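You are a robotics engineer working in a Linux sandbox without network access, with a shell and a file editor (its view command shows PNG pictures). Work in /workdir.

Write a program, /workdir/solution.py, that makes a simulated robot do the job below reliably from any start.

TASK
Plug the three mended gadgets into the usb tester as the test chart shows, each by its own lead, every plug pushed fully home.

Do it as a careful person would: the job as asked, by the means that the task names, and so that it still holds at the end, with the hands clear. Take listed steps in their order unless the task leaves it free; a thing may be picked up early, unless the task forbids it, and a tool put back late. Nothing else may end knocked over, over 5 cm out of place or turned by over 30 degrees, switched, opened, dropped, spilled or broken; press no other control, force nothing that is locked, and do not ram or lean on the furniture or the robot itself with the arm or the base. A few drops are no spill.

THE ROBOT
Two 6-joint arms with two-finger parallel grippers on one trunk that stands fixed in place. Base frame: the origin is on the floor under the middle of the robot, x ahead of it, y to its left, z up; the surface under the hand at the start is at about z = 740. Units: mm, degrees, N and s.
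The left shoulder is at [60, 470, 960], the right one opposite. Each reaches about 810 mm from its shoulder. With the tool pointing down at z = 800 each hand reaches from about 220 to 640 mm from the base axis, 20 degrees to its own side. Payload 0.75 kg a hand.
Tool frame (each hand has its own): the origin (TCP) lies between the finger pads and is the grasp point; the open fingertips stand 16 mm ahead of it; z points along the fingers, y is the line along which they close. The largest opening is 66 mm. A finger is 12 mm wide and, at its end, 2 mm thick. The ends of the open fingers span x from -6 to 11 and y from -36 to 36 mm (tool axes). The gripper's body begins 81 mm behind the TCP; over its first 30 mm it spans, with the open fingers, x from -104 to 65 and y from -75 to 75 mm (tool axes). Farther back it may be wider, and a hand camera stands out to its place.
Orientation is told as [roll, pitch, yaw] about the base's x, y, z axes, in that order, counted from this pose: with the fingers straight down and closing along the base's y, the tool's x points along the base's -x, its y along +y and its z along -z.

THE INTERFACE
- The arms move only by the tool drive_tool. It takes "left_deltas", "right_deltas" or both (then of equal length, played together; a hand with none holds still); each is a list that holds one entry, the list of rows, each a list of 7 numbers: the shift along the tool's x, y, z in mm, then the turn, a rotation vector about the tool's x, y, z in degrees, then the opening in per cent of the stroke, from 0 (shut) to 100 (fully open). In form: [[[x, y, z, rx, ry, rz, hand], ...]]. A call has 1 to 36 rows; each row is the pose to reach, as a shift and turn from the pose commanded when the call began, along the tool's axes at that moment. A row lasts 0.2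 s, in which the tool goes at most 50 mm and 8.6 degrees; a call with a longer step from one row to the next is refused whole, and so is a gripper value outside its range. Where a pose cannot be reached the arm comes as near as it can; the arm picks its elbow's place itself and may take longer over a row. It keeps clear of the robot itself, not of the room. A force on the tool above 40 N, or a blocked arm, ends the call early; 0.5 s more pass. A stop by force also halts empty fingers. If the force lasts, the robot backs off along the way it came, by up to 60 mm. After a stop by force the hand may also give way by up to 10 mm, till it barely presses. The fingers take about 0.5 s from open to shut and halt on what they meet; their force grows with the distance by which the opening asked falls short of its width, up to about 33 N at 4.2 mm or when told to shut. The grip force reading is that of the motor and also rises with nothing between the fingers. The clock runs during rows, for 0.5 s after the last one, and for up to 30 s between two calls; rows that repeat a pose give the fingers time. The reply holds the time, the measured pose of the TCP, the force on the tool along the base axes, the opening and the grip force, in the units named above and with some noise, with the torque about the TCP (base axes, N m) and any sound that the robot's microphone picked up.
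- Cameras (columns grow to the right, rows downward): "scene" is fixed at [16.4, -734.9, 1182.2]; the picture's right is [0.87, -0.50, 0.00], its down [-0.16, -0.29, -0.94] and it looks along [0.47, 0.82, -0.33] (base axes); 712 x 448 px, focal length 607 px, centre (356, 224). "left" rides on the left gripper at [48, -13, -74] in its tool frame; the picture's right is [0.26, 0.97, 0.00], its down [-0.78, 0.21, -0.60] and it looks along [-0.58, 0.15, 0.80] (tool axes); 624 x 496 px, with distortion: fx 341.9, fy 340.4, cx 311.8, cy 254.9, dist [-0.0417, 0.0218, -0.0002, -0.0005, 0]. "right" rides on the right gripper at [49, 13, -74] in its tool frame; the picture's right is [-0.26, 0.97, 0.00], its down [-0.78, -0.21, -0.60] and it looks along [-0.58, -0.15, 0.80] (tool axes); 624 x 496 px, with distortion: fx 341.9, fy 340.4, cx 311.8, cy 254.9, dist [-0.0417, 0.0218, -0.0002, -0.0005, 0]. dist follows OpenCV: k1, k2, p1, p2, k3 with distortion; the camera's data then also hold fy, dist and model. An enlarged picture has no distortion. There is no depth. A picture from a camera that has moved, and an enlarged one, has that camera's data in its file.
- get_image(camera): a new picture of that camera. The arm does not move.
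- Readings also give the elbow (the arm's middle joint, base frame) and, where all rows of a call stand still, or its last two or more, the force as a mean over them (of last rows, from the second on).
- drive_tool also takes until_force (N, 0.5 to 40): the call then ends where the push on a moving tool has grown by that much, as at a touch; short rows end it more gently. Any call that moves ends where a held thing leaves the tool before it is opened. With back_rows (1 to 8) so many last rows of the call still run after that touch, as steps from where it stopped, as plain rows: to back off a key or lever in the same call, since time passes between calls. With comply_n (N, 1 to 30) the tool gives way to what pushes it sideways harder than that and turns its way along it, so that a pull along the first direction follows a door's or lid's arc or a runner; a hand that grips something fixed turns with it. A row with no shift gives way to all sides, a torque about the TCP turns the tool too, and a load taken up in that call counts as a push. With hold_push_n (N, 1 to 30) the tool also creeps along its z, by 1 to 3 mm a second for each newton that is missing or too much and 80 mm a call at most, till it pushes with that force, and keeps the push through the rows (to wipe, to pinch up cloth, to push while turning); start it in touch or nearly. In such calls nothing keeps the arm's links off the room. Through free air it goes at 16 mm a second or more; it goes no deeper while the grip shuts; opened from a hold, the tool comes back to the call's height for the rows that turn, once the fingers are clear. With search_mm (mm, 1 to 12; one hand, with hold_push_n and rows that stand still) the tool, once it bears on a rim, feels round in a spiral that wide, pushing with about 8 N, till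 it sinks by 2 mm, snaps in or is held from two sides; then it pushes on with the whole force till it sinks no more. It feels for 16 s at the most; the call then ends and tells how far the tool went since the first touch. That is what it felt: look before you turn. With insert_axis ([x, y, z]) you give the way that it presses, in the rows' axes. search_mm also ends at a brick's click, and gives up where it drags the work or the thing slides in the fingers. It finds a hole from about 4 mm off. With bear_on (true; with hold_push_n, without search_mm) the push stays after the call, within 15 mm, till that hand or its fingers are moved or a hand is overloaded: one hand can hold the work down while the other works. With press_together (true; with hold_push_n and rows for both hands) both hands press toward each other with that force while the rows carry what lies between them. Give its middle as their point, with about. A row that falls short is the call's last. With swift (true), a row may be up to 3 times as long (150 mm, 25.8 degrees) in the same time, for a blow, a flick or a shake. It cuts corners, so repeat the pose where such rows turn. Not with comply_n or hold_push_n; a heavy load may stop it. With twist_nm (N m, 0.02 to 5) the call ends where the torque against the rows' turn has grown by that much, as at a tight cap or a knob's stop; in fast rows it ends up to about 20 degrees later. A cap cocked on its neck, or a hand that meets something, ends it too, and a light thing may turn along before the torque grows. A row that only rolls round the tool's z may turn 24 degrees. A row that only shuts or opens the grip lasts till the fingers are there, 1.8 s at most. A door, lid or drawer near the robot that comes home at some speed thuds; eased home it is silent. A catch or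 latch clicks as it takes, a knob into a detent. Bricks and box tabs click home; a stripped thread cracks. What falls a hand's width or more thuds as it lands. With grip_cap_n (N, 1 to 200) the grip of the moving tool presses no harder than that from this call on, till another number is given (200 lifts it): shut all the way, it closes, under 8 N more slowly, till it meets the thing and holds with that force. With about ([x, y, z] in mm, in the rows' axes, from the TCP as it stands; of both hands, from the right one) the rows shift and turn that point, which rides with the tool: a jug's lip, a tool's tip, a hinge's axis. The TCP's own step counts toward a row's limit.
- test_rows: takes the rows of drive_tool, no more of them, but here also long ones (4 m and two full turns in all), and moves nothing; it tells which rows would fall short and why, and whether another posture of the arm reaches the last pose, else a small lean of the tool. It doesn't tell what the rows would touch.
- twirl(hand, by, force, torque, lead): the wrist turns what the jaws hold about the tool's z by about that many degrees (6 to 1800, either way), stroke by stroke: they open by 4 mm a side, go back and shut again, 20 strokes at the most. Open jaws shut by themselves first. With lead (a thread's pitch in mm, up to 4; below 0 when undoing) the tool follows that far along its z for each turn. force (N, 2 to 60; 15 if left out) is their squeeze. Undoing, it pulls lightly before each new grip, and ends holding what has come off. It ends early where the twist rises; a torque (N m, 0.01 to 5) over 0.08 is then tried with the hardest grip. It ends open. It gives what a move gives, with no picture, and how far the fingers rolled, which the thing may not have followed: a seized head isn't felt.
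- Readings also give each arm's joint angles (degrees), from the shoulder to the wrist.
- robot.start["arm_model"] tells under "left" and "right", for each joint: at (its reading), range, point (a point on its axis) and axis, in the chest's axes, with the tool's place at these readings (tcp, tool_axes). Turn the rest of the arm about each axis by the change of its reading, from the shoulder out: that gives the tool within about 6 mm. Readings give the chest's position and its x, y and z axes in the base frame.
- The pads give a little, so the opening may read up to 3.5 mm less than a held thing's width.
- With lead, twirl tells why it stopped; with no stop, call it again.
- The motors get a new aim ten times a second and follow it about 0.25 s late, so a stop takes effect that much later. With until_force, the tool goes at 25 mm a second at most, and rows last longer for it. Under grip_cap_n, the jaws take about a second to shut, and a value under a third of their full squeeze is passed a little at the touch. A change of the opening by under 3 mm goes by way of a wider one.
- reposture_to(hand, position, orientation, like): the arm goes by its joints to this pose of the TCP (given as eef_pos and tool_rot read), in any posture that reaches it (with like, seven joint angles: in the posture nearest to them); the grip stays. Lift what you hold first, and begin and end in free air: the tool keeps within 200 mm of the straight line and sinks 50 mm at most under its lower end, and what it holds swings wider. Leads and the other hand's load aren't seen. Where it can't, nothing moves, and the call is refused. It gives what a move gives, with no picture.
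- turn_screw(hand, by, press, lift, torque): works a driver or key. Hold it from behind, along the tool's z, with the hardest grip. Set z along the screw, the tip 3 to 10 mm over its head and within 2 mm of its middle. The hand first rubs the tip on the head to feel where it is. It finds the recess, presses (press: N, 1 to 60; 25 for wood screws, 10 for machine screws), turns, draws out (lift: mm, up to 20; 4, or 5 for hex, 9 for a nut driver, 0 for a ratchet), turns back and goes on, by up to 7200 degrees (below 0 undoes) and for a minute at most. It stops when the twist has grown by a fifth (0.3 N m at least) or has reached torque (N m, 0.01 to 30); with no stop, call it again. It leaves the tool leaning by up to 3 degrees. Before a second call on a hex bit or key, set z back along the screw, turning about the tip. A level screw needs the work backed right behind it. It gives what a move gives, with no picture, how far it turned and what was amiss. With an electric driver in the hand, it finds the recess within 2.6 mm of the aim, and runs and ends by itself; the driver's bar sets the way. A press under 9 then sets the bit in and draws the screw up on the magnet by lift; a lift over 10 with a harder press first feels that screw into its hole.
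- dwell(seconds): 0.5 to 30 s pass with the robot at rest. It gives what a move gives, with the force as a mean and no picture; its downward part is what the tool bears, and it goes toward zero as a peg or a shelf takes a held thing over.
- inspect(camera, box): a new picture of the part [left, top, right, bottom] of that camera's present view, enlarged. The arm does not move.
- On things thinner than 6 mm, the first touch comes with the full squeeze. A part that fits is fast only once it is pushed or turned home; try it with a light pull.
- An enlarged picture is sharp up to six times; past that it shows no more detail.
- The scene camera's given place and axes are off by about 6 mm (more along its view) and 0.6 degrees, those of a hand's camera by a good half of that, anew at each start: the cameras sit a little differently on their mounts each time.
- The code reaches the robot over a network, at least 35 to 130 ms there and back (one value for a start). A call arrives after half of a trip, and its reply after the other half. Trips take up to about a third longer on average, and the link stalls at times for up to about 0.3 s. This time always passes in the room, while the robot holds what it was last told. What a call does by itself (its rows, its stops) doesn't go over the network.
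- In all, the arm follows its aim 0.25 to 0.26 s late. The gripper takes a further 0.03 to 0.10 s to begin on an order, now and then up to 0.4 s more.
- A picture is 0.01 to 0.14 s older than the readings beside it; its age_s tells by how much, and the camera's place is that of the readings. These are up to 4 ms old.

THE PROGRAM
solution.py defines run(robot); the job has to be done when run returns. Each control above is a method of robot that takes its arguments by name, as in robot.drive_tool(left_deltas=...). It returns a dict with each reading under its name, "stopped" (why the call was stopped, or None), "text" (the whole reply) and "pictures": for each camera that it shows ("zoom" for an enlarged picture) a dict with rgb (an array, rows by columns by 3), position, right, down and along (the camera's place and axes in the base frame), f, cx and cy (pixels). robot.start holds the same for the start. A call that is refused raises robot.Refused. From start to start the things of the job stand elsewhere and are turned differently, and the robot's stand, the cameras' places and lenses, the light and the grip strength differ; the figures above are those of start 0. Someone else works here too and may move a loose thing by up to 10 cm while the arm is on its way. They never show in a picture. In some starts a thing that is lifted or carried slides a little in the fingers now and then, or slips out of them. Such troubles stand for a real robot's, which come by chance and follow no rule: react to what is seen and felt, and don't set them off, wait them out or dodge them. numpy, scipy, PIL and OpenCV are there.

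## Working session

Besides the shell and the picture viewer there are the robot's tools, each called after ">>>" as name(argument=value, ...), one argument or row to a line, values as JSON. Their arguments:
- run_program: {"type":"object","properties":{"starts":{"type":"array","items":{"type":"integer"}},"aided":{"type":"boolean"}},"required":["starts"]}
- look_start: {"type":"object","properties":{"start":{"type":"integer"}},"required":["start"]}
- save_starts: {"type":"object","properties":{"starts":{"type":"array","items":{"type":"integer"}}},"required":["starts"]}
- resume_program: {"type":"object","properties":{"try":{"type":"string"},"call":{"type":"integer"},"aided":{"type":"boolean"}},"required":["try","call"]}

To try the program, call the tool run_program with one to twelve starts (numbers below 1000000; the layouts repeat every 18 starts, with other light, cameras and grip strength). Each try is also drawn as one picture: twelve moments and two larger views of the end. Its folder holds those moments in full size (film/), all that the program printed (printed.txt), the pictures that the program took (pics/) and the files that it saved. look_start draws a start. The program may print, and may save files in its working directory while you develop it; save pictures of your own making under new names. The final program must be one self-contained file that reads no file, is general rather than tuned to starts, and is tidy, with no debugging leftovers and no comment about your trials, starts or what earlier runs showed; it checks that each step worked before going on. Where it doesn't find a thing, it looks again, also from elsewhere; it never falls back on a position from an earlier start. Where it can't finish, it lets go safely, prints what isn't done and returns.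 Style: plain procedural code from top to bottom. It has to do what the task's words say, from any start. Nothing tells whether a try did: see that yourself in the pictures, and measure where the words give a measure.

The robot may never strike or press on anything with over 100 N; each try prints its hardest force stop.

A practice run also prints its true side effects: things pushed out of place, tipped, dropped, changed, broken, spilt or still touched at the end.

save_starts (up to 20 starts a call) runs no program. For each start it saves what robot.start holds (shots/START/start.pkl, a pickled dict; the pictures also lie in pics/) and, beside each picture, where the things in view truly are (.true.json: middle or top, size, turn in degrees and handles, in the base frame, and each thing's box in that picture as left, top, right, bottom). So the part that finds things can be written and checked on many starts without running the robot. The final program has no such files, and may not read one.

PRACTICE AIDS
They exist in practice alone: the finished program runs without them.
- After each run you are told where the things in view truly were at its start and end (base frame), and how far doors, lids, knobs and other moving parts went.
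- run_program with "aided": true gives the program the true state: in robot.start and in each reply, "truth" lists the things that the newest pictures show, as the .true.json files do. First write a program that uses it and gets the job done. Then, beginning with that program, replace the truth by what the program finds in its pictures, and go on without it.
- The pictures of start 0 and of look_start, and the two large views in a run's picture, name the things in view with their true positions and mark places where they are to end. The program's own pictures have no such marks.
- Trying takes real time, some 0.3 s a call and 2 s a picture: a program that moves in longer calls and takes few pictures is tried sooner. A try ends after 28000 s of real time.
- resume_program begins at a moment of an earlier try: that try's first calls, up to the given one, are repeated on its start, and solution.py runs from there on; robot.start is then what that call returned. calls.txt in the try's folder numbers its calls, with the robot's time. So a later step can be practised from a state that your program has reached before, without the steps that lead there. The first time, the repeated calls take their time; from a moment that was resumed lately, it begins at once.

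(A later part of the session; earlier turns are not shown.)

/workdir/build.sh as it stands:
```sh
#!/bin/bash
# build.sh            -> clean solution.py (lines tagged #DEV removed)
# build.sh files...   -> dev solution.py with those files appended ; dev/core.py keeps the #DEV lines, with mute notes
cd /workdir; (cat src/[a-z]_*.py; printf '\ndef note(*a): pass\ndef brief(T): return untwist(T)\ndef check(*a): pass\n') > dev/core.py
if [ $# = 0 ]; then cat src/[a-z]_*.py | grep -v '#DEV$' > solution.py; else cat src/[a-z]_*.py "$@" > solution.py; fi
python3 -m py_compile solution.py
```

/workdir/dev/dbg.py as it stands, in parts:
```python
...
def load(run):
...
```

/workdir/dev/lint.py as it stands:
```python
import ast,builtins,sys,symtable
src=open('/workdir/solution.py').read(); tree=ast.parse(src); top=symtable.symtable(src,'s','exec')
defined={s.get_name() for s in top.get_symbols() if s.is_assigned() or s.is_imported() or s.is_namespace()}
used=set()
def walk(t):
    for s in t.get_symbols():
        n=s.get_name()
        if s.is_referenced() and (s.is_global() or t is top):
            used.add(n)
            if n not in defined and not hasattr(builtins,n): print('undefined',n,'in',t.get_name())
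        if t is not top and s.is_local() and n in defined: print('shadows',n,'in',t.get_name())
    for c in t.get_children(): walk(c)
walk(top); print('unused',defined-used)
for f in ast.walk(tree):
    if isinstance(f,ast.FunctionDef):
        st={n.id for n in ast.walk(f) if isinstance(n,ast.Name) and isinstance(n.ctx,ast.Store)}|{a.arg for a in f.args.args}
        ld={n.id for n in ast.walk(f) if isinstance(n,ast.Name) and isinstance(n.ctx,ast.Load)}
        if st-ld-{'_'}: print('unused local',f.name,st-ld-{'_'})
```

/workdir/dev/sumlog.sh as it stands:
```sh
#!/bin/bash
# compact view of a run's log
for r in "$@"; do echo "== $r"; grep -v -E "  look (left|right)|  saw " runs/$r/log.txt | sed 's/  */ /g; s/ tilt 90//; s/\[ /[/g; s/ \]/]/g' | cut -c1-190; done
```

>>> run_program(
  starts=[22,23,24,25,26,27],
  aided=true,
)

```text
start 22: the program ran to its end; ended at 704 s after 334 calls; force stops 0; side effects: none; picture: runs/017_start22/film.png
truly, at the start (base frame, mm): white lead middle [289.0, -133.0, 754.0]; white small plug middle [293.0, 63.0, 757.0], turned -1.0 degrees; white usb plug middle [285.0, -329.0, 757.0], turned 179.0 degrees; orange lead middle [338.0, -164.0, 754.0]; orange usb plug middle [343.0, 48.0, 757.0], turned -1.0 degrees; orange small plug middle [335.0, -374.0, 757.0], turned 179.0 degrees; black lead middle [388.0, -144.0, 754.0]; black usb plug middle [393.0, 52.0, 757.0], turned -1.0 degrees; black round plug middle [385.0, -341.0, 758.0], turned 179.0 degrees; wooden night light middle [518.0, 71.0, 806.0], turned -91.0 degrees; usb tester middle [520.0, -95.0, 787.0], turned -91.0 degrees; brown work board middle [424.0, -155.0, 752.0], turned -91.0 degrees; blue battery pack middle [514.0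, -383.0, 778.0], turned -91.0 degrees; green football shirt middle [502.0, 267.0, 776.0]; pocket bug zapper middle [517.0, -262.0, 804.0], turned -91.0 degrees; white wash tub middle [500.0, 265.0, 775.0], turned -90.0 degrees
truly, at the end (base frame, mm): white lead middle [368.0, 23.0, 769.0]; white small plug middle [470.0, 72.0, 786.0], turned -91.0 degrees; white usb plug middle [469.0, -40.0, 786.0], turned -91.0 degrees; orange lead middle [369.0, -259.0, 767.0]; orange usb plug middle [466.0, -144.0, 786.0], turned -91.0 degrees; orange small plug middle [461.0, -381.0, 786.0], turned -91.0 degrees; black lead middle [373.0, -169.0, 770.0]; black usb plug middle [468.0, -92.0, 786.0], turned -92.0 degrees; black round plug middle [465.0, -260.0, 786.0], turned -91.0 degrees; blue battery pack middle [517.0, -383.0, 778.0], turned -91.0 degrees; pocket bug zapper middle [519.0, -261.0, 804.0], turned -91.0 degrees; folded blue shirt middle [391.0, -575.0, 771.0], turned -89.0 degrees; green football shirt middle [502.0, 267.0, 776.0]; white wash tub middle [500.0, 265.0, 775.0], turned -90.0 degrees; folded blue shirt middle [390.0, -583.0, 750.0], turned -91.0 degrees; brown work board middle [426.0, -155.0, 752.0], turned -91.0 degrees
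black lead to zapper: fake slip
black lead to zapper: fake slip
black lead to port B: fake slip
black lead to port B: fake slip
All six plugs are home.

start 23: the program ran to its end; ended at 606 s after 278 calls; force stops 0; side effects: none; picture: runs/017_start23/film.png
truly, at the start (base frame, mm): white lead middle [347.0, -77.0, 754.0]; white small plug middle [355.0, 118.0, 757.0], turned -2.0 degrees; white usb plug middle [340.0, -273.0, 757.0], turned 178.0 degrees; orange lead middle [396.0, -109.0, 754.0]; orange usb plug middle [404.0, 102.0, 757.0], turned -2.0 degrees; orange small plug middle [388.0, -319.0, 757.0], turned 178.0 degrees; black lead middle [446.0, -91.0, 754.0]; black usb plug middle [454.0, 105.0, 757.0], turned -2.0 degrees; black round plug middle [440.0, -287.0, 758.0], turned 178.0 degrees; pocket bug zapper middle [573.0, -211.0, 804.0], turned -92.0 degrees; blue battery pack middle [568.0, -332.0, 778.0], turned -92.0 degrees; brown work board middle [482.0, -102.0, 752.0], turned -92.0 degrees; folded blue shirt middle [441.0, -525.0, 771.0], turned -89.0 degrees; usb tester middle [579.0, -44.0, 787.0], turned -92.0 degrees; wooden night light middle [580.0, 122.0, 806.0], turned -92.0 degrees; folded blue shirt middle [440.0, -533.0, 750.0], turned -91.0 degrees
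truly, at the end (base frame, mm): white lead middle [429.0, 80.0, 769.0]; white small plug middle [531.0, 127.0, 786.0], turned -97.0 degrees; white usb plug middle [529.0, 11.0, 786.0], turned -92.0 degrees; orange lead middle [425.0, -204.0, 768.0]; orange usb plug middle [525.0, -93.0, 786.0], turned -92.0 degrees; orange small plug middle [515.0, -329.0, 786.0], turned -92.0 degrees; black lead middle [430.0, -119.0, 766.0]; black usb plug middle [527.0, -41.0, 786.0], turned -92.0 degrees; black round plug middle [521.0, -208.0, 786.0], turned -92.0 degrees; folded blue shirt middle [441.0, -525.0, 771.0], turned -89.0 degrees; folded blue shirt middle [440.0, -533.0, 750.0], turned -91.0 degrees; green football shirt middle [552.0, 317.0, 776.0]; blue battery pack middle [570.0, -331.0, 778.0], turned -92.0 degrees; white wash tub middle [550.0, 315.0, 775.0], turned -90.0 degrees; pocket bug zapper middle [575.0, -210.0, 804.0], turned -92.0 degrees; brown work board middle [483.0, -102.0, 752.0], turned -92.0 degrees
black lead to port B: fake slip
white lead to night light: fake slip
All six plugs are home.

start 24: the program ran to its end; ended at 640 s after 297 calls; force stops 0; side effects: none; picture: runs/017_start24/film.png
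truly, at the start (base frame, mm): white lead middle [293.0, -38.0, 754.0]; white small plug middle [289.0, 158.0, 757.0], turned 1.0 degrees; white usb plug middle [298.0, -234.0, 757.0], turned -179.0 degrees; orange lead middle [343.0, -67.0, 754.0]; orange usb plug middle [339.0, 145.0, 757.0], turned 1.0 degrees; orange small plug middle [349.0, -277.0, 757.0], turned -179.0 degrees; black lead middle [393.0, -45.0, 754.0]; black usb plug middle [389.0, 151.0, 757.0], turned 1.0 degrees; black round plug middle [398.0, -242.0, 758.0], turned -179.0 degrees; usb tester middle [522.0, 10.0, 787.0], turned -89.0 degrees; wooden night light middle [513.0, 176.0, 806.0], turned -89.0 degrees; brown work board middle [429.0, -54.0, 752.0], turned -89.0 degrees; pocket bug zapper middle [526.0, -157.0, 804.0], turned -89.0 degrees; blue battery pack middle [529.0, -278.0, 778.0], turned -89.0 degrees; green football shirt middle [502.0, 367.0, 776.0]; white wash tub middle [500.0, 365.0, 775.0], turned -90.0 degrees
truly, at the end (base frame, mm): white lead middle [365.0, 120.0, 768.0]; white small plug middle [465.0, 174.0, 786.0], turned -89.0 degrees; white usb plug middle [469.0, 59.0, 785.0], turned -88.0 degrees; orange lead middle [379.0, -158.0, 768.0]; orange usb plug middle [472.0, -44.0, 786.0], turned -88.0 degrees; orange small plug middle [476.0, -279.0, 785.0], turned -89.0 degrees; black lead middle [375.0, -78.0, 767.0]; black usb plug middle [470.0, 8.0, 786.0], turned -89.0 degrees; black round plug middle [474.0, -158.0, 786.0], turned -89.0 degrees; folded blue shirt middle [391.0, -475.0, 771.0], turned -89.0 degrees; folded blue shirt middle [390.0, -483.0, 750.0], turned -91.0 degrees; green football shirt middle [502.0, 367.0, 776.0]; white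 wash tub middle [500.0, 365.0, 775.0], turned -90.0 degrees; blue battery pack middle [531.0, -278.0, 778.0], turned -89.0 degrees; wooden night light middle [516.0, 175.0, 806.0], turned -89.0 degrees; pocket bug zapper middle [529.0, -157.0, 804.0], turned -89.0 degrees
black lead to zapper: fake slip
white lead to night light: fake slip
white lead to night light: fake slip
white lead to night light: fake slip
All six plugs are home.

start 25: the program ran to its end; ended at 609 s after 305 calls; force stops 0; side effects: none; picture: runs/017_start25/film.png
truly, at the start (base frame, mm): white lead middle [317.0, -24.0, 754.0]; white small plug middle [321.0, 171.0, 757.0], turned -1.0 degrees; white usb plug middle [313.0, -220.0, 757.0], turned 179.0 degrees; orange lead middle [366.0, -55.0, 754.0]; orange usb plug middle [371.0, 156.0, 757.0], turned -1.0 degrees; orange small plug middle [362.0, -265.0, 757.0], turned 179.0 degrees; black lead middle [416.0, -36.0, 754.0]; black usb plug middle [421.0, 160.0, 757.0], turned -1.0 degrees; black round plug middle [413.0, -233.0, 758.0], turned 179.0 degrees; wooden night light middle [546.0, 179.0, 806.0], turned -91.0 degrees; usb tester middle [548.0, 13.0, 787.0], turned -91.0 degrees; brown work board middle [452.0, -47.0, 752.0], turned -91.0 degrees; pocket bug zapper middle [545.0, -154.0, 804.0], turned -91.0 degrees; blue battery pack middle [542.0, -275.0, 778.0], turned -91.0 degrees; folded blue shirt middle [391.0, -475.0, 771.0], turned -89.0 degrees; green football shirt middle [502.0, 367.0, 776.0]
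truly, at the end (base frame, mm): white lead middle [397.0, 130.0, 769.0]; white small plug middle [499.0, 179.0, 786.0], turned -91.0 degrees; white usb plug middle [497.0, 65.0, 786.0], turned -91.0 degrees; orange lead middle [397.0, -151.0, 767.0]; orange usb plug middle [495.0, -38.0, 786.0], turned -91.0 degrees; orange small plug middle [489.0, -274.0, 786.0], turned -91.0 degrees; black lead middle [402.0, -59.0, 768.0]; black usb plug middle [496.0, 14.0, 786.0], turned -92.0 degrees; black round plug middle [493.0, -153.0, 786.0], turned -91.0 degrees; folded blue shirt middle [391.0, -475.0, 771.0], turned -89.0 degrees; folded blue shirt middle [390.0, -483.0, 750.0], turned -91.0 degrees; green football shirt middle [502.0, 367.0, 776.0]; white wash tub middle [500.0, 365.0, 775.0], turned -90.0 degrees; blue battery pack middle [545.0, -275.0, 778.0], turned -91.0 degrees; wooden night light middle [549.0, 178.0, 806.0], turned -91.0 degrees; pocket bug zapper middle [547.0, -154.0, 804.0], turned -91.0 degrees
orange lead to battery: fake slip
white lead to port A: fake slip
All six plugs are home.

start 26: the program ran to its end; ended at 627 s after 304 calls; force stops 0; side effects: none; picture: runs/017_start26/film.png
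truly, at the start (base frame, mm): white lead middle [305.0, -29.0, 754.0]; white small plug middle [312.0, 166.0, 757.0], turned -2.0 degrees; white usb plug middle [299.0, -225.0, 757.0], turned 178.0 degrees; orange lead middle [354.0, -61.0, 754.0]; orange usb plug middle [362.0, 151.0, 757.0], turned -2.0 degrees; orange small plug middle [347.0, -271.0, 757.0], turned 178.0 degrees; black lead middle [404.0, -42.0, 754.0]; black usb plug middle [412.0, 154.0, 757.0], turned -2.0 degrees; black round plug middle [398.0, -239.0, 758.0], turned 178.0 degrees; blue battery pack middle [527.0, -283.0, 778.0], turned -92.0 degrees; pocket bug zapper middle [531.0, -162.0, 804.0], turned -92.0 degrees; usb tester middle [537.0, 5.0, 787.0], turned -92.0 degrees; wooden night light middle [538.0, 171.0, 806.0], turned -92.0 degrees; brown work board middle [440.0, -53.0, 752.0], turned -92.0 degrees; folded blue shirt middle [391.0, -475.0, 771.0], turned -89.0 degrees; folded blue shirt middle [390.0, -483.0, 750.0], turned -91.0 degrees
truly, at the end (base frame, mm): white lead middle [386.0, 124.0, 768.0]; white small plug middle [489.0, 172.0, 786.0], turned -92.0 degrees; white usb plug middle [486.0, 58.0, 786.0], turned -92.0 degrees; orange lead middle [383.0, -156.0, 767.0]; orange usb plug middle [483.0, -45.0, 786.0], turned -92.0 degrees; orange small plug middle [473.0, -281.0, 786.0], turned -92.0 degrees; black lead middle [387.0, -69.0, 767.0]; black usb plug middle [484.0, 6.0, 785.0], turned -93.0 degrees; black round plug middle [479.0, -159.0, 786.0], turned -92.0 degrees; folded blue shirt middle [391.0, -475.0, 771.0], turned -89.0 degrees; folded blue shirt middle [390.0, -483.0, 750.0], turned -91.0 degrees; green football shirt middle [502.0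, 367.0, 776.0]; white wash tub middle [500.0, 365.0, 775.0], turned -90.0 degrees; blue battery pack middle [529.0, -283.0, 778.0], turned -92.0 degrees; wooden night light middle [540.0, 170.0, 806.0], turned -92.0 degrees; pocket bug zapper middle [533.0, -162.0, 804.0], turned -92.0 degrees
black lead to port B: fake slip
white lead to port A: fake slip
white lead to port A: fake slip
white lead to port A: fake slip
All six plugs are home.

start 27: the program ran to its end; ended at 627 s after 306 calls; force stops 0; side effects: none; picture: runs/017_start27/film.png
truly, at the start (base frame, mm): white lead middle [265.0, -133.0, 754.0]; white small plug middle [270.0, 62.0, 757.0], turned -1.0 degrees; white usb plug middle [261.0, -329.0, 757.0], turned 179.0 degrees; orange lead middle [314.0, -164.0, 754.0]; orange usb plug middle [319.0, 47.0, 757.0], turned -1.0 degrees; orange small plug middle [310.0, -374.0, 757.0], turned 179.0 degrees; black lead middle [364.0, -145.0, 754.0]; black usb plug middle [369.0, 51.0, 757.0], turned -1.0 degrees; black round plug middle [361.0, -342.0, 758.0], turned 179.0 degrees; wooden night light middle [495.0, 70.0, 806.0], turned -91.0 degrees; usb tester middle [496.0, -96.0, 787.0], turned -91.0 degrees; brown work board middle [400.0, -156.0, 752.0], turned -91.0 degrees; pocket bug zapper middle [492.0, -263.0, 804.0], turned -91.0 degrees; blue battery pack middle [490.0, -384.0, 778.0], turned -91.0 degrees; folded blue shirt middle [341.0, -575.0, 771.0], turned -89.0 degrees; folded blue shirt middle [340.0, -583.0, 750.0], turned -91.0 degrees
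truly, at the end (base frame, mm): white lead middle [345.0, 23.0, 769.0]; white small plug middle [447.0, 71.0, 786.0], turned -92.0 degrees; white usb plug middle [445.0, -42.0, 786.0], turned -91.0 degrees; orange lead middle [345.0, -258.0, 767.0]; orange usb plug middle [443.0, -146.0, 786.0], turned -92.0 degrees; orange small plug middle [436.0, -382.0, 786.0], turned -91.0 degrees; black lead middle [349.0, -170.0, 767.0]; black usb plug middle [444.0, -94.0, 785.0], turned -92.0 degrees; black round plug middle [440.0, -261.0, 786.0], turned -91.0 degrees; blue battery pack middle [492.0, -384.0, 778.0], turned -91.0 degrees; green football shirt middle [452.0, 267.0, 776.0]; pocket bug zapper middle [495.0, -262.0, 804.0], turned -91.0 degrees; folded blue shirt middle [341.0, -575.0, 771.0], turned -89.0 degrees; white wash tub middle [450.0, 265.0, 775.0], turned -90.0 degrees; folded blue shirt middle [340.0, -583.0, 750.0], turned -91.0 degrees; brown work board middle [402.0, -156.0, 752.0], turned -91.0 degrees
black lead to zapper: fake slip
black lead to port B: fake slip
orange lead to battery: fake slip
white lead to port A: fake slip
All six plugs are home.
```

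```bash
cd /workdir && bash dev/sumlog.sh 017_start23 | awk '/DIRECT white night/{f=1} f' | head -75; ls runs/017_start23/pics/*.png | tail -8
```

```text
[178] DIRECT white night light left -30.0 540.6 504.82
[181] close 0.84 [-137.43 216.65 5.13 -0.14 -0.18 89.68] truth [-136. 215. 5.] 90 [752.0, 762.0] bias [-0.53 0.47 -0.81 0.25 0.02 -0.03]
[182] down [-0.9 1.22 -0.58 -0.06 0.43 0.26]
[185] held 12.2 0.36 slip [-0.45 0.12 1.38 -0. -0.79 0.54]
[191] held 12.3 0.33 slip [0.08 -0. -0.03 0.06 -0.07 0.03]
[191] reach 507.53 True [41.54 44.44 77.56 -28.53 39.57 54.53] [-3.78 -0.07 12.38 -0.07 -29.14 -0.54] [0.13 -0.49 0.17 -1.19 -0.61 4.69 -1.9 -0.52 3.25 0.38 -0.09 0.28]
[191] standoff night light mouth [-0.59 -0.12 -0.01] 0.98 bias [3.94 1.62 1.01 0.28 -0.51 -0.04] step 0
[193] poke [0.51 -0.88 0.45 0.06 0.28 0.02] [-10. 6. 3.]
[195] poke [0.97 -0.59 0.47 0.2 0.33 0.03] [-11. 7. 4.]
[197] poke [0.49 -1.26 -0.28 -0.12 -0.3 -0.07] [-10. 6. 4.]
[199] poke [-0.05 1.78 -2.08 -0.2 0.5 0.13] [-11. 6. 3.]
[201] poke [0.49 0.64 -0.27 -0.03 -0.01 0.11] [-10. 5. 2.]
[201] push [54.9 228.72 33.22] 0.0 False 12
[202] push [54.66 228.26 33.1] 1.5 False 14
[203] push [55.36 227.64 32.99] 3.2 False 16
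[204] push [56.69 226.96 32.97] 6.6 False 20
[205] push [58.4 226.85 33.06] 6.2 snap 19
[206] FAULT 1.3 [35.85 226.57 45.58 0.38 -28.59 -0.83]
[209] TROUBLE fake slip
[209] DONE white night light 432.5
[216] RELAY white port A right [-5.56 0. 13.75 0. -30. 0.] [-140. -20. 5.5 0. 0. -90.]
[219] close 0.79 [-135.01 -83.59 5.6 0.08 -0.34 -99.81] truth [-133. -83. 5.] -100 [752.0, 763.0] bias [-0.91 1.9 0.58 0.44 0.04 0.13]
[220] down [1.69 -1.73 -0.21 -0.24 0.03 -0.12]
[221] down [0.75 -0.39 0.79 0.02 -0.13 -0.08]
[224] held 15.1 0.33 slip [-1.63 0.1 1.32 1.3 0.13 0.45]
[231] DIRECT white port A left -40.0 545.16 563.81
[235] close 0.71 [-134.27 -30.3 5.62 -0.11 -0.03 -87.86] truth [-133. -30. 5.] -88 [752.0, 763.0] bias [0.21 -0.67 1.42 -0.29 -0.24 -0.06]
[236] down [-0.22 -0.12 0.98 -0.15 0.08 -0.]
[239] held 15.0 0.35 slip [-1.13 0.22 -0.32 0.66 0.91 0.4]
[244] held 14.9 0.32 slip [-0.34 -0.04 -0.17 0.32 -0.05 -0.58]
[244] reach 562.5 True [52.56 58.25 54.33 -41.76 48.22 70.61] [-4.64 0.06 14.52 -1.29 -40.86 1.01] [0.25 -0.51 0.19 -1.11 -0.69 4.96 -1.7 -2.12 4.86 0.04 -0.05 0.37]
[244] standoff port A mouth [0.15 0.23 0.11] 0.99 bias [1.82 0.13 1.65 -0.11 -0.46 -0.18] step 0
[246] poke [0.12 -1.2 0.5 0.01 0.12 -0.07] [-12. 11. 4.]
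[248] poke [0.74 -0.66 0.47 -0.26 0.15 -0.12] [-9. 9. 4.]
[250] poke [-0.62 1.69 -0.57 0.04 0.29 0.02] [-9. 9. 2.]
[252] poke [0.23 -0.73 0.16 0.01 -0.08 0.16] [-9. 9. 3.]
[254] poke [0.04 0.56 0.56 0.01 -0.2 -0.11] [-8. 9. 2.]
[254] push [55.18 115.09 34.17] 0.0 False 12
[255] push [55.76 113.7 33.6] 2.3 False 15
[256] push [56.28 113.55 33.58] 4.1 False 17
[257] push [57.58 113.62 33.56] 6.8 False 21
[258] push [58.72 113.29 33.65] 9.8 False 25
[259] push [59.81 113.16 33.28] 10.3 False 26
[260] push [62.94 112.85 33.53] 11.4 snap 27
[261] more [63.15 112.84 33.36] 14.8 31
[262] DONE white port A 564.3
[266] in socket night light 0.9 [-1.88 1.79 0.08 -0.18 -0.37 -4.44]
[268] in socket port A 0.83 [-0.58 -0.2 0.21 -0.2 -0.55 -0.07]
[271] in socket port B 0.7 [2.98 0.57 -1.02 0.16 -6.1 0.51]
[273] in socket port C 0.9 [-0.42 0.87 0.07 -0.01 -0.01 -0.3]
[275] in socket zapper 0.52 [-0.26 0.5 -0.09 -0.24 -0.17 -0.47]
[277] in socket battery 0.85 [0.21 0.58 0.01 0.05 0.17 -0.06]
[278] END 605.7 844.8 114.34
runs/017_start23/pics/295_left.png
runs/017_start23/pics/298_left.png
runs/017_start23/pics/310_left.png
runs/017_start23/pics/312_left.png
runs/017_start23/pics/316_right.png
runs/017_start23/pics/318_right.png
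runs/017_start23/pics/320_right.png
runs/017_start23/pics/322_right.png
```

```bash
cd /workdir && python3 - <<'E'
import cv2,pickle,numpy as np
P='runs/017_start23/pics/'
a=cv2.imread(P+'310_left.png')[::-1,::-1]; b=cv2.imread(P+'312_left.png')[::-1,::-1]
cv2.imwrite('v/c23.png',np.hstack([cv2.resize(a[120:460,150:480],None,fx=2.2,fy=2.2,interpolation=cv2.INTER_CUBIC),cv2.resize(b[120:460,0:330],None,fx=2.2,fy=2.2,interpolation=cv2.INTER_CUBIC)]))
L=pickle.load(open('runs/017_start23/log.pkl','rb'))
last=None
for i,(n,kw,q,s) in enumerate(L['log']):
    for t in q.get('truth') or []:
        if t['name']=='wooden night light':
            v=(tuple(t['centre']),t['yaw'])
            if v!=last: print(i,n,v)
            last=v
E
```

```text
0 get_image ((580.0, 122.0, 806.0), -92.0)
101 drive_tool ((581.0, 122.0, 806.0), -92.0)
102 drive_tool ((581.0, 123.0, 806.0), -92.0)
191 drive_tool ((582.0, 123.0, 806.0), -92.0)
195 drive_tool ((582.0, 122.0, 806.0), -92.0)
207 drive_tool ((581.0, 123.0, 806.0), -93.0)
252 drive_tool ((582.0, 123.0, 806.0), -93.0)
```

View /workdir/v/c23.png

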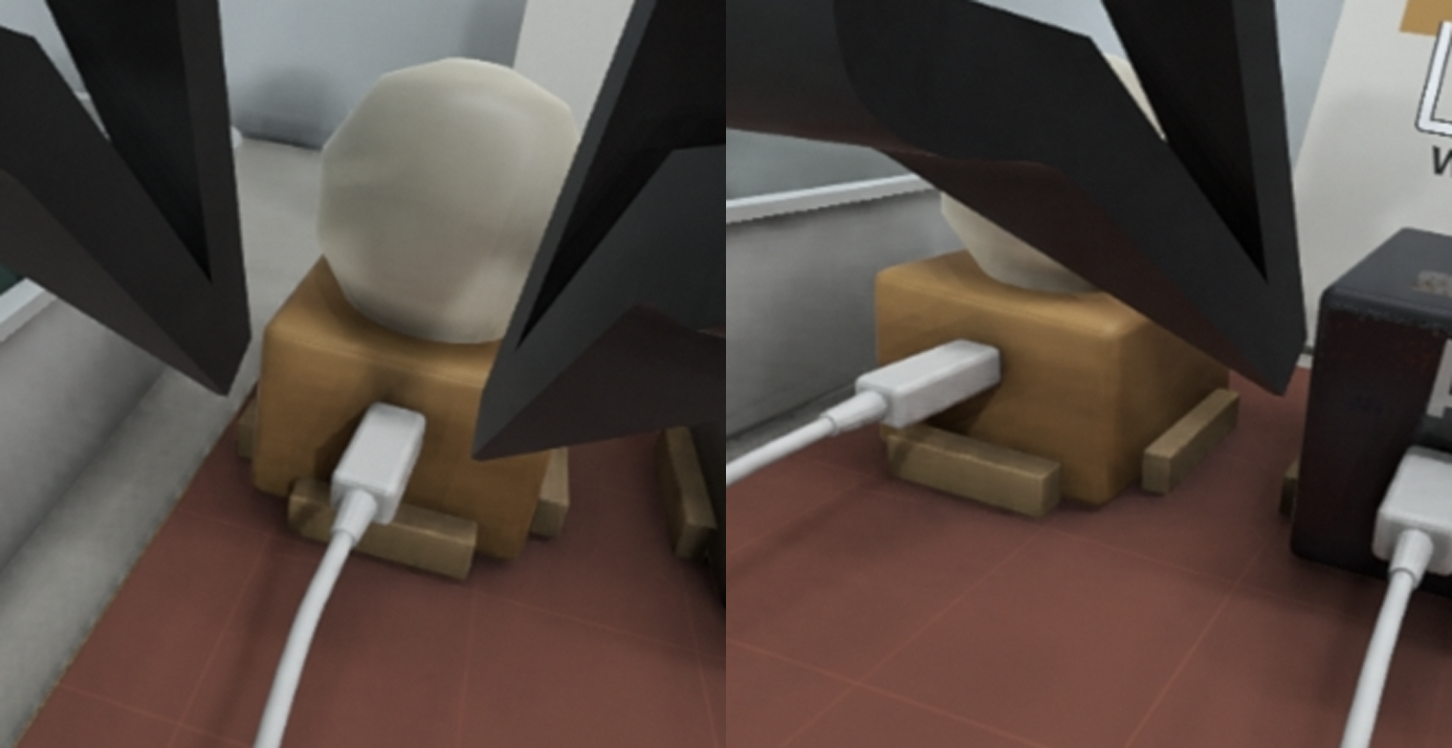

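```bash
cd /workdir && ./build.sh && python3 dev/lint.py; awk 'length>120' solution.py | wc -l; grep -n -E 'note\(|#DEV|truth|open\(' solution.py; diff dev/clean_1.py solution.py; cp solution.py dev/clean_2.py
```

```text
shadows colour in edge_candidates
shadows colour in colour_map
shadows colour in best_plug
shadows colour in plugs_in_view
shadows colour in held_plug
shadows socket in socket_in_view
shadows colour in plug_in_socket
shadows socket in plug_in_socket
shadows socket in seat
shadows socket in direct_grasp
shadows socket in socket_grasp
shadows colour in relay
shadows socket in relay
shadows colour in look_down
shadows sockets in look_down
shadows colour in find_plug
shadows colour in see_held
shadows colour in pick_up
shadows colour in face_socket
shadows socket in face_socket
shadows colour in plug_in
shadows socket in plug_in
shadows colour in check_socket
shadows socket in check_socket
shadows socket in press_home
shadows colour in fetch
shadows socket in fetch
shadows colour in connect
shadows socket in connect
shadows colour in check_all
shadows socket in check_all
shadows colour in connect_all
shadows socket in connect_all
shadows colour in run
unused {'run'}
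0
412c412
<     """The tool's pose at these joint angles, and how it changes with each of them."""
---
>     """The tool's pose at these joint angles, and how each of them shifts and turns the wrist."""
419c419,420
<     return T, np.array([np.r_[np.radians(np.cross(axis, T[:3, 3] - point)), axis] for point, axis in axes]).T
---
>     points, axes = np.swapaxes(axes, 0, 1)
>     return T, np.c_[np.radians(np.cross(axes, apply(T, [0, 0, -WRIST]) - points)), axes].T
424c425
<     weight = np.array([1, 1, 1, 4, 4, 4])
---
>     weight, wrist = np.array([1, 1, 1, 4, 4, 4]), shift(z=-WRIST)
427,429c428,431
<         slopes = slopes * weight[:, None]
<         step = np.linalg.solve(slopes.T @ slopes + damping * np.eye(6), slopes.T @ (difference(goal, T) * weight))
<         before, angles = angles, np.clip(angles + step / max(1, abs(step).max() / 20), *ARMS[hand]['range'])
---
>         slopes, miss = slopes * weight[:, None], difference(goal @ wrist, T @ wrist) * weight
>         step = np.linalg.solve(slopes.T @ slopes + damping * np.eye(6), slopes.T @ miss)
>         turned = (angles + step / max(1, abs(step).max() / 20) + 180) % 360 - 180
>         before, angles = angles, np.clip(turned, *ARMS[hand]['range'])
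484a487,492
> def posture(hand, goal):
>     """The same for an arm that first puts its wrist in place with the tool hanging down, and then turns the tool."""
>     hanging = shift(*apply(goal, [0, 0, -WRIST]) - [0, 0, WRIST]) @ DOWN
>     return angles_for(hand, goal, angles_for(hand, hanging, ARMS[hand]['zero']))
> 
> 
517c525,528
<     """Moves the tool through these poses (board frame), commanding each joint beyond its goal by its friction."""
---
>     """Moves the tool through these poses (board frame), commanding each joint beyond its goal by its friction.
> 
>     A wide turn goes in parts, so that the wrist stays bent one way and rolls the way round that its range allows.
>     """
521a533,534
>         if angles[4] < 0 < before[4]:
>             angles = posture(hand, goal)
523c536,539
<         commands += [forward(hand, before + ahead)[0], forward(hand, angles + ahead)[0]]
---
>         first, last = (forward(hand, end + ahead)[0][:3, 3] for end in (before, angles))
>         for part in np.linspace(0, 1, 2 + int(abs(angles - before)[3:].max() // 70)):
>             rotation = forward(hand, before + part * (angles - before) + ahead)[0][:3, :3]
>             commands.append(pose(rotation, first + part * (last - first)))
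817c833
<     angles = angles_for(hand, T, angles_for(hand, pose(position=T[:3, 3] + [-80, 0, 50]) @ DOWN, arm['zero']))
---
>     angles = posture(hand, T)
819c835
<     if norm(miss) > 1 or (angles < arm['range'][0] + room).any() or (angles > arm['range'][1] - room).any():
---
>     if norm(miss) > 1 or min(angles[4], *(angles - arm['range'][0]), *(arm['range'][1] - angles)) < room:
869a886
>             roll = posture(hand, P @ G)[5]
873c890,891
<                         and np.isfinite(strain(hand, Q @ G, OPEN)) and direct_grasp(socket, Q):
---
>                         and np.isfinite(strain(hand, Q @ G, OPEN)) and abs(posture(hand, Q @ G)[5] - roll) < 200 \
>                         and direct_grasp(socket, Q):
951a970,972
>         place = view['plugs'][colour, kind][1][:2, 3] if (colour, kind) in view['plugs'] else spot
>         if norm(np.subtract(place, spot)) > 40:
>             view = look_down(robot, *place)
991a1013,1014
>     if norm(bias[:3]) > 10 or norm(bias[3:]) > 5:
>         raise Trouble(f"the {hand} hand doesn't get over the {colour} {kind} plug")
1074c1097
<             raise Trouble(f'the {colour} {kind} plug has slid too far in the fingers')
---
>             raise Trouble(f"the {colour} {kind} plug can't go home as it sits in the fingers")
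```

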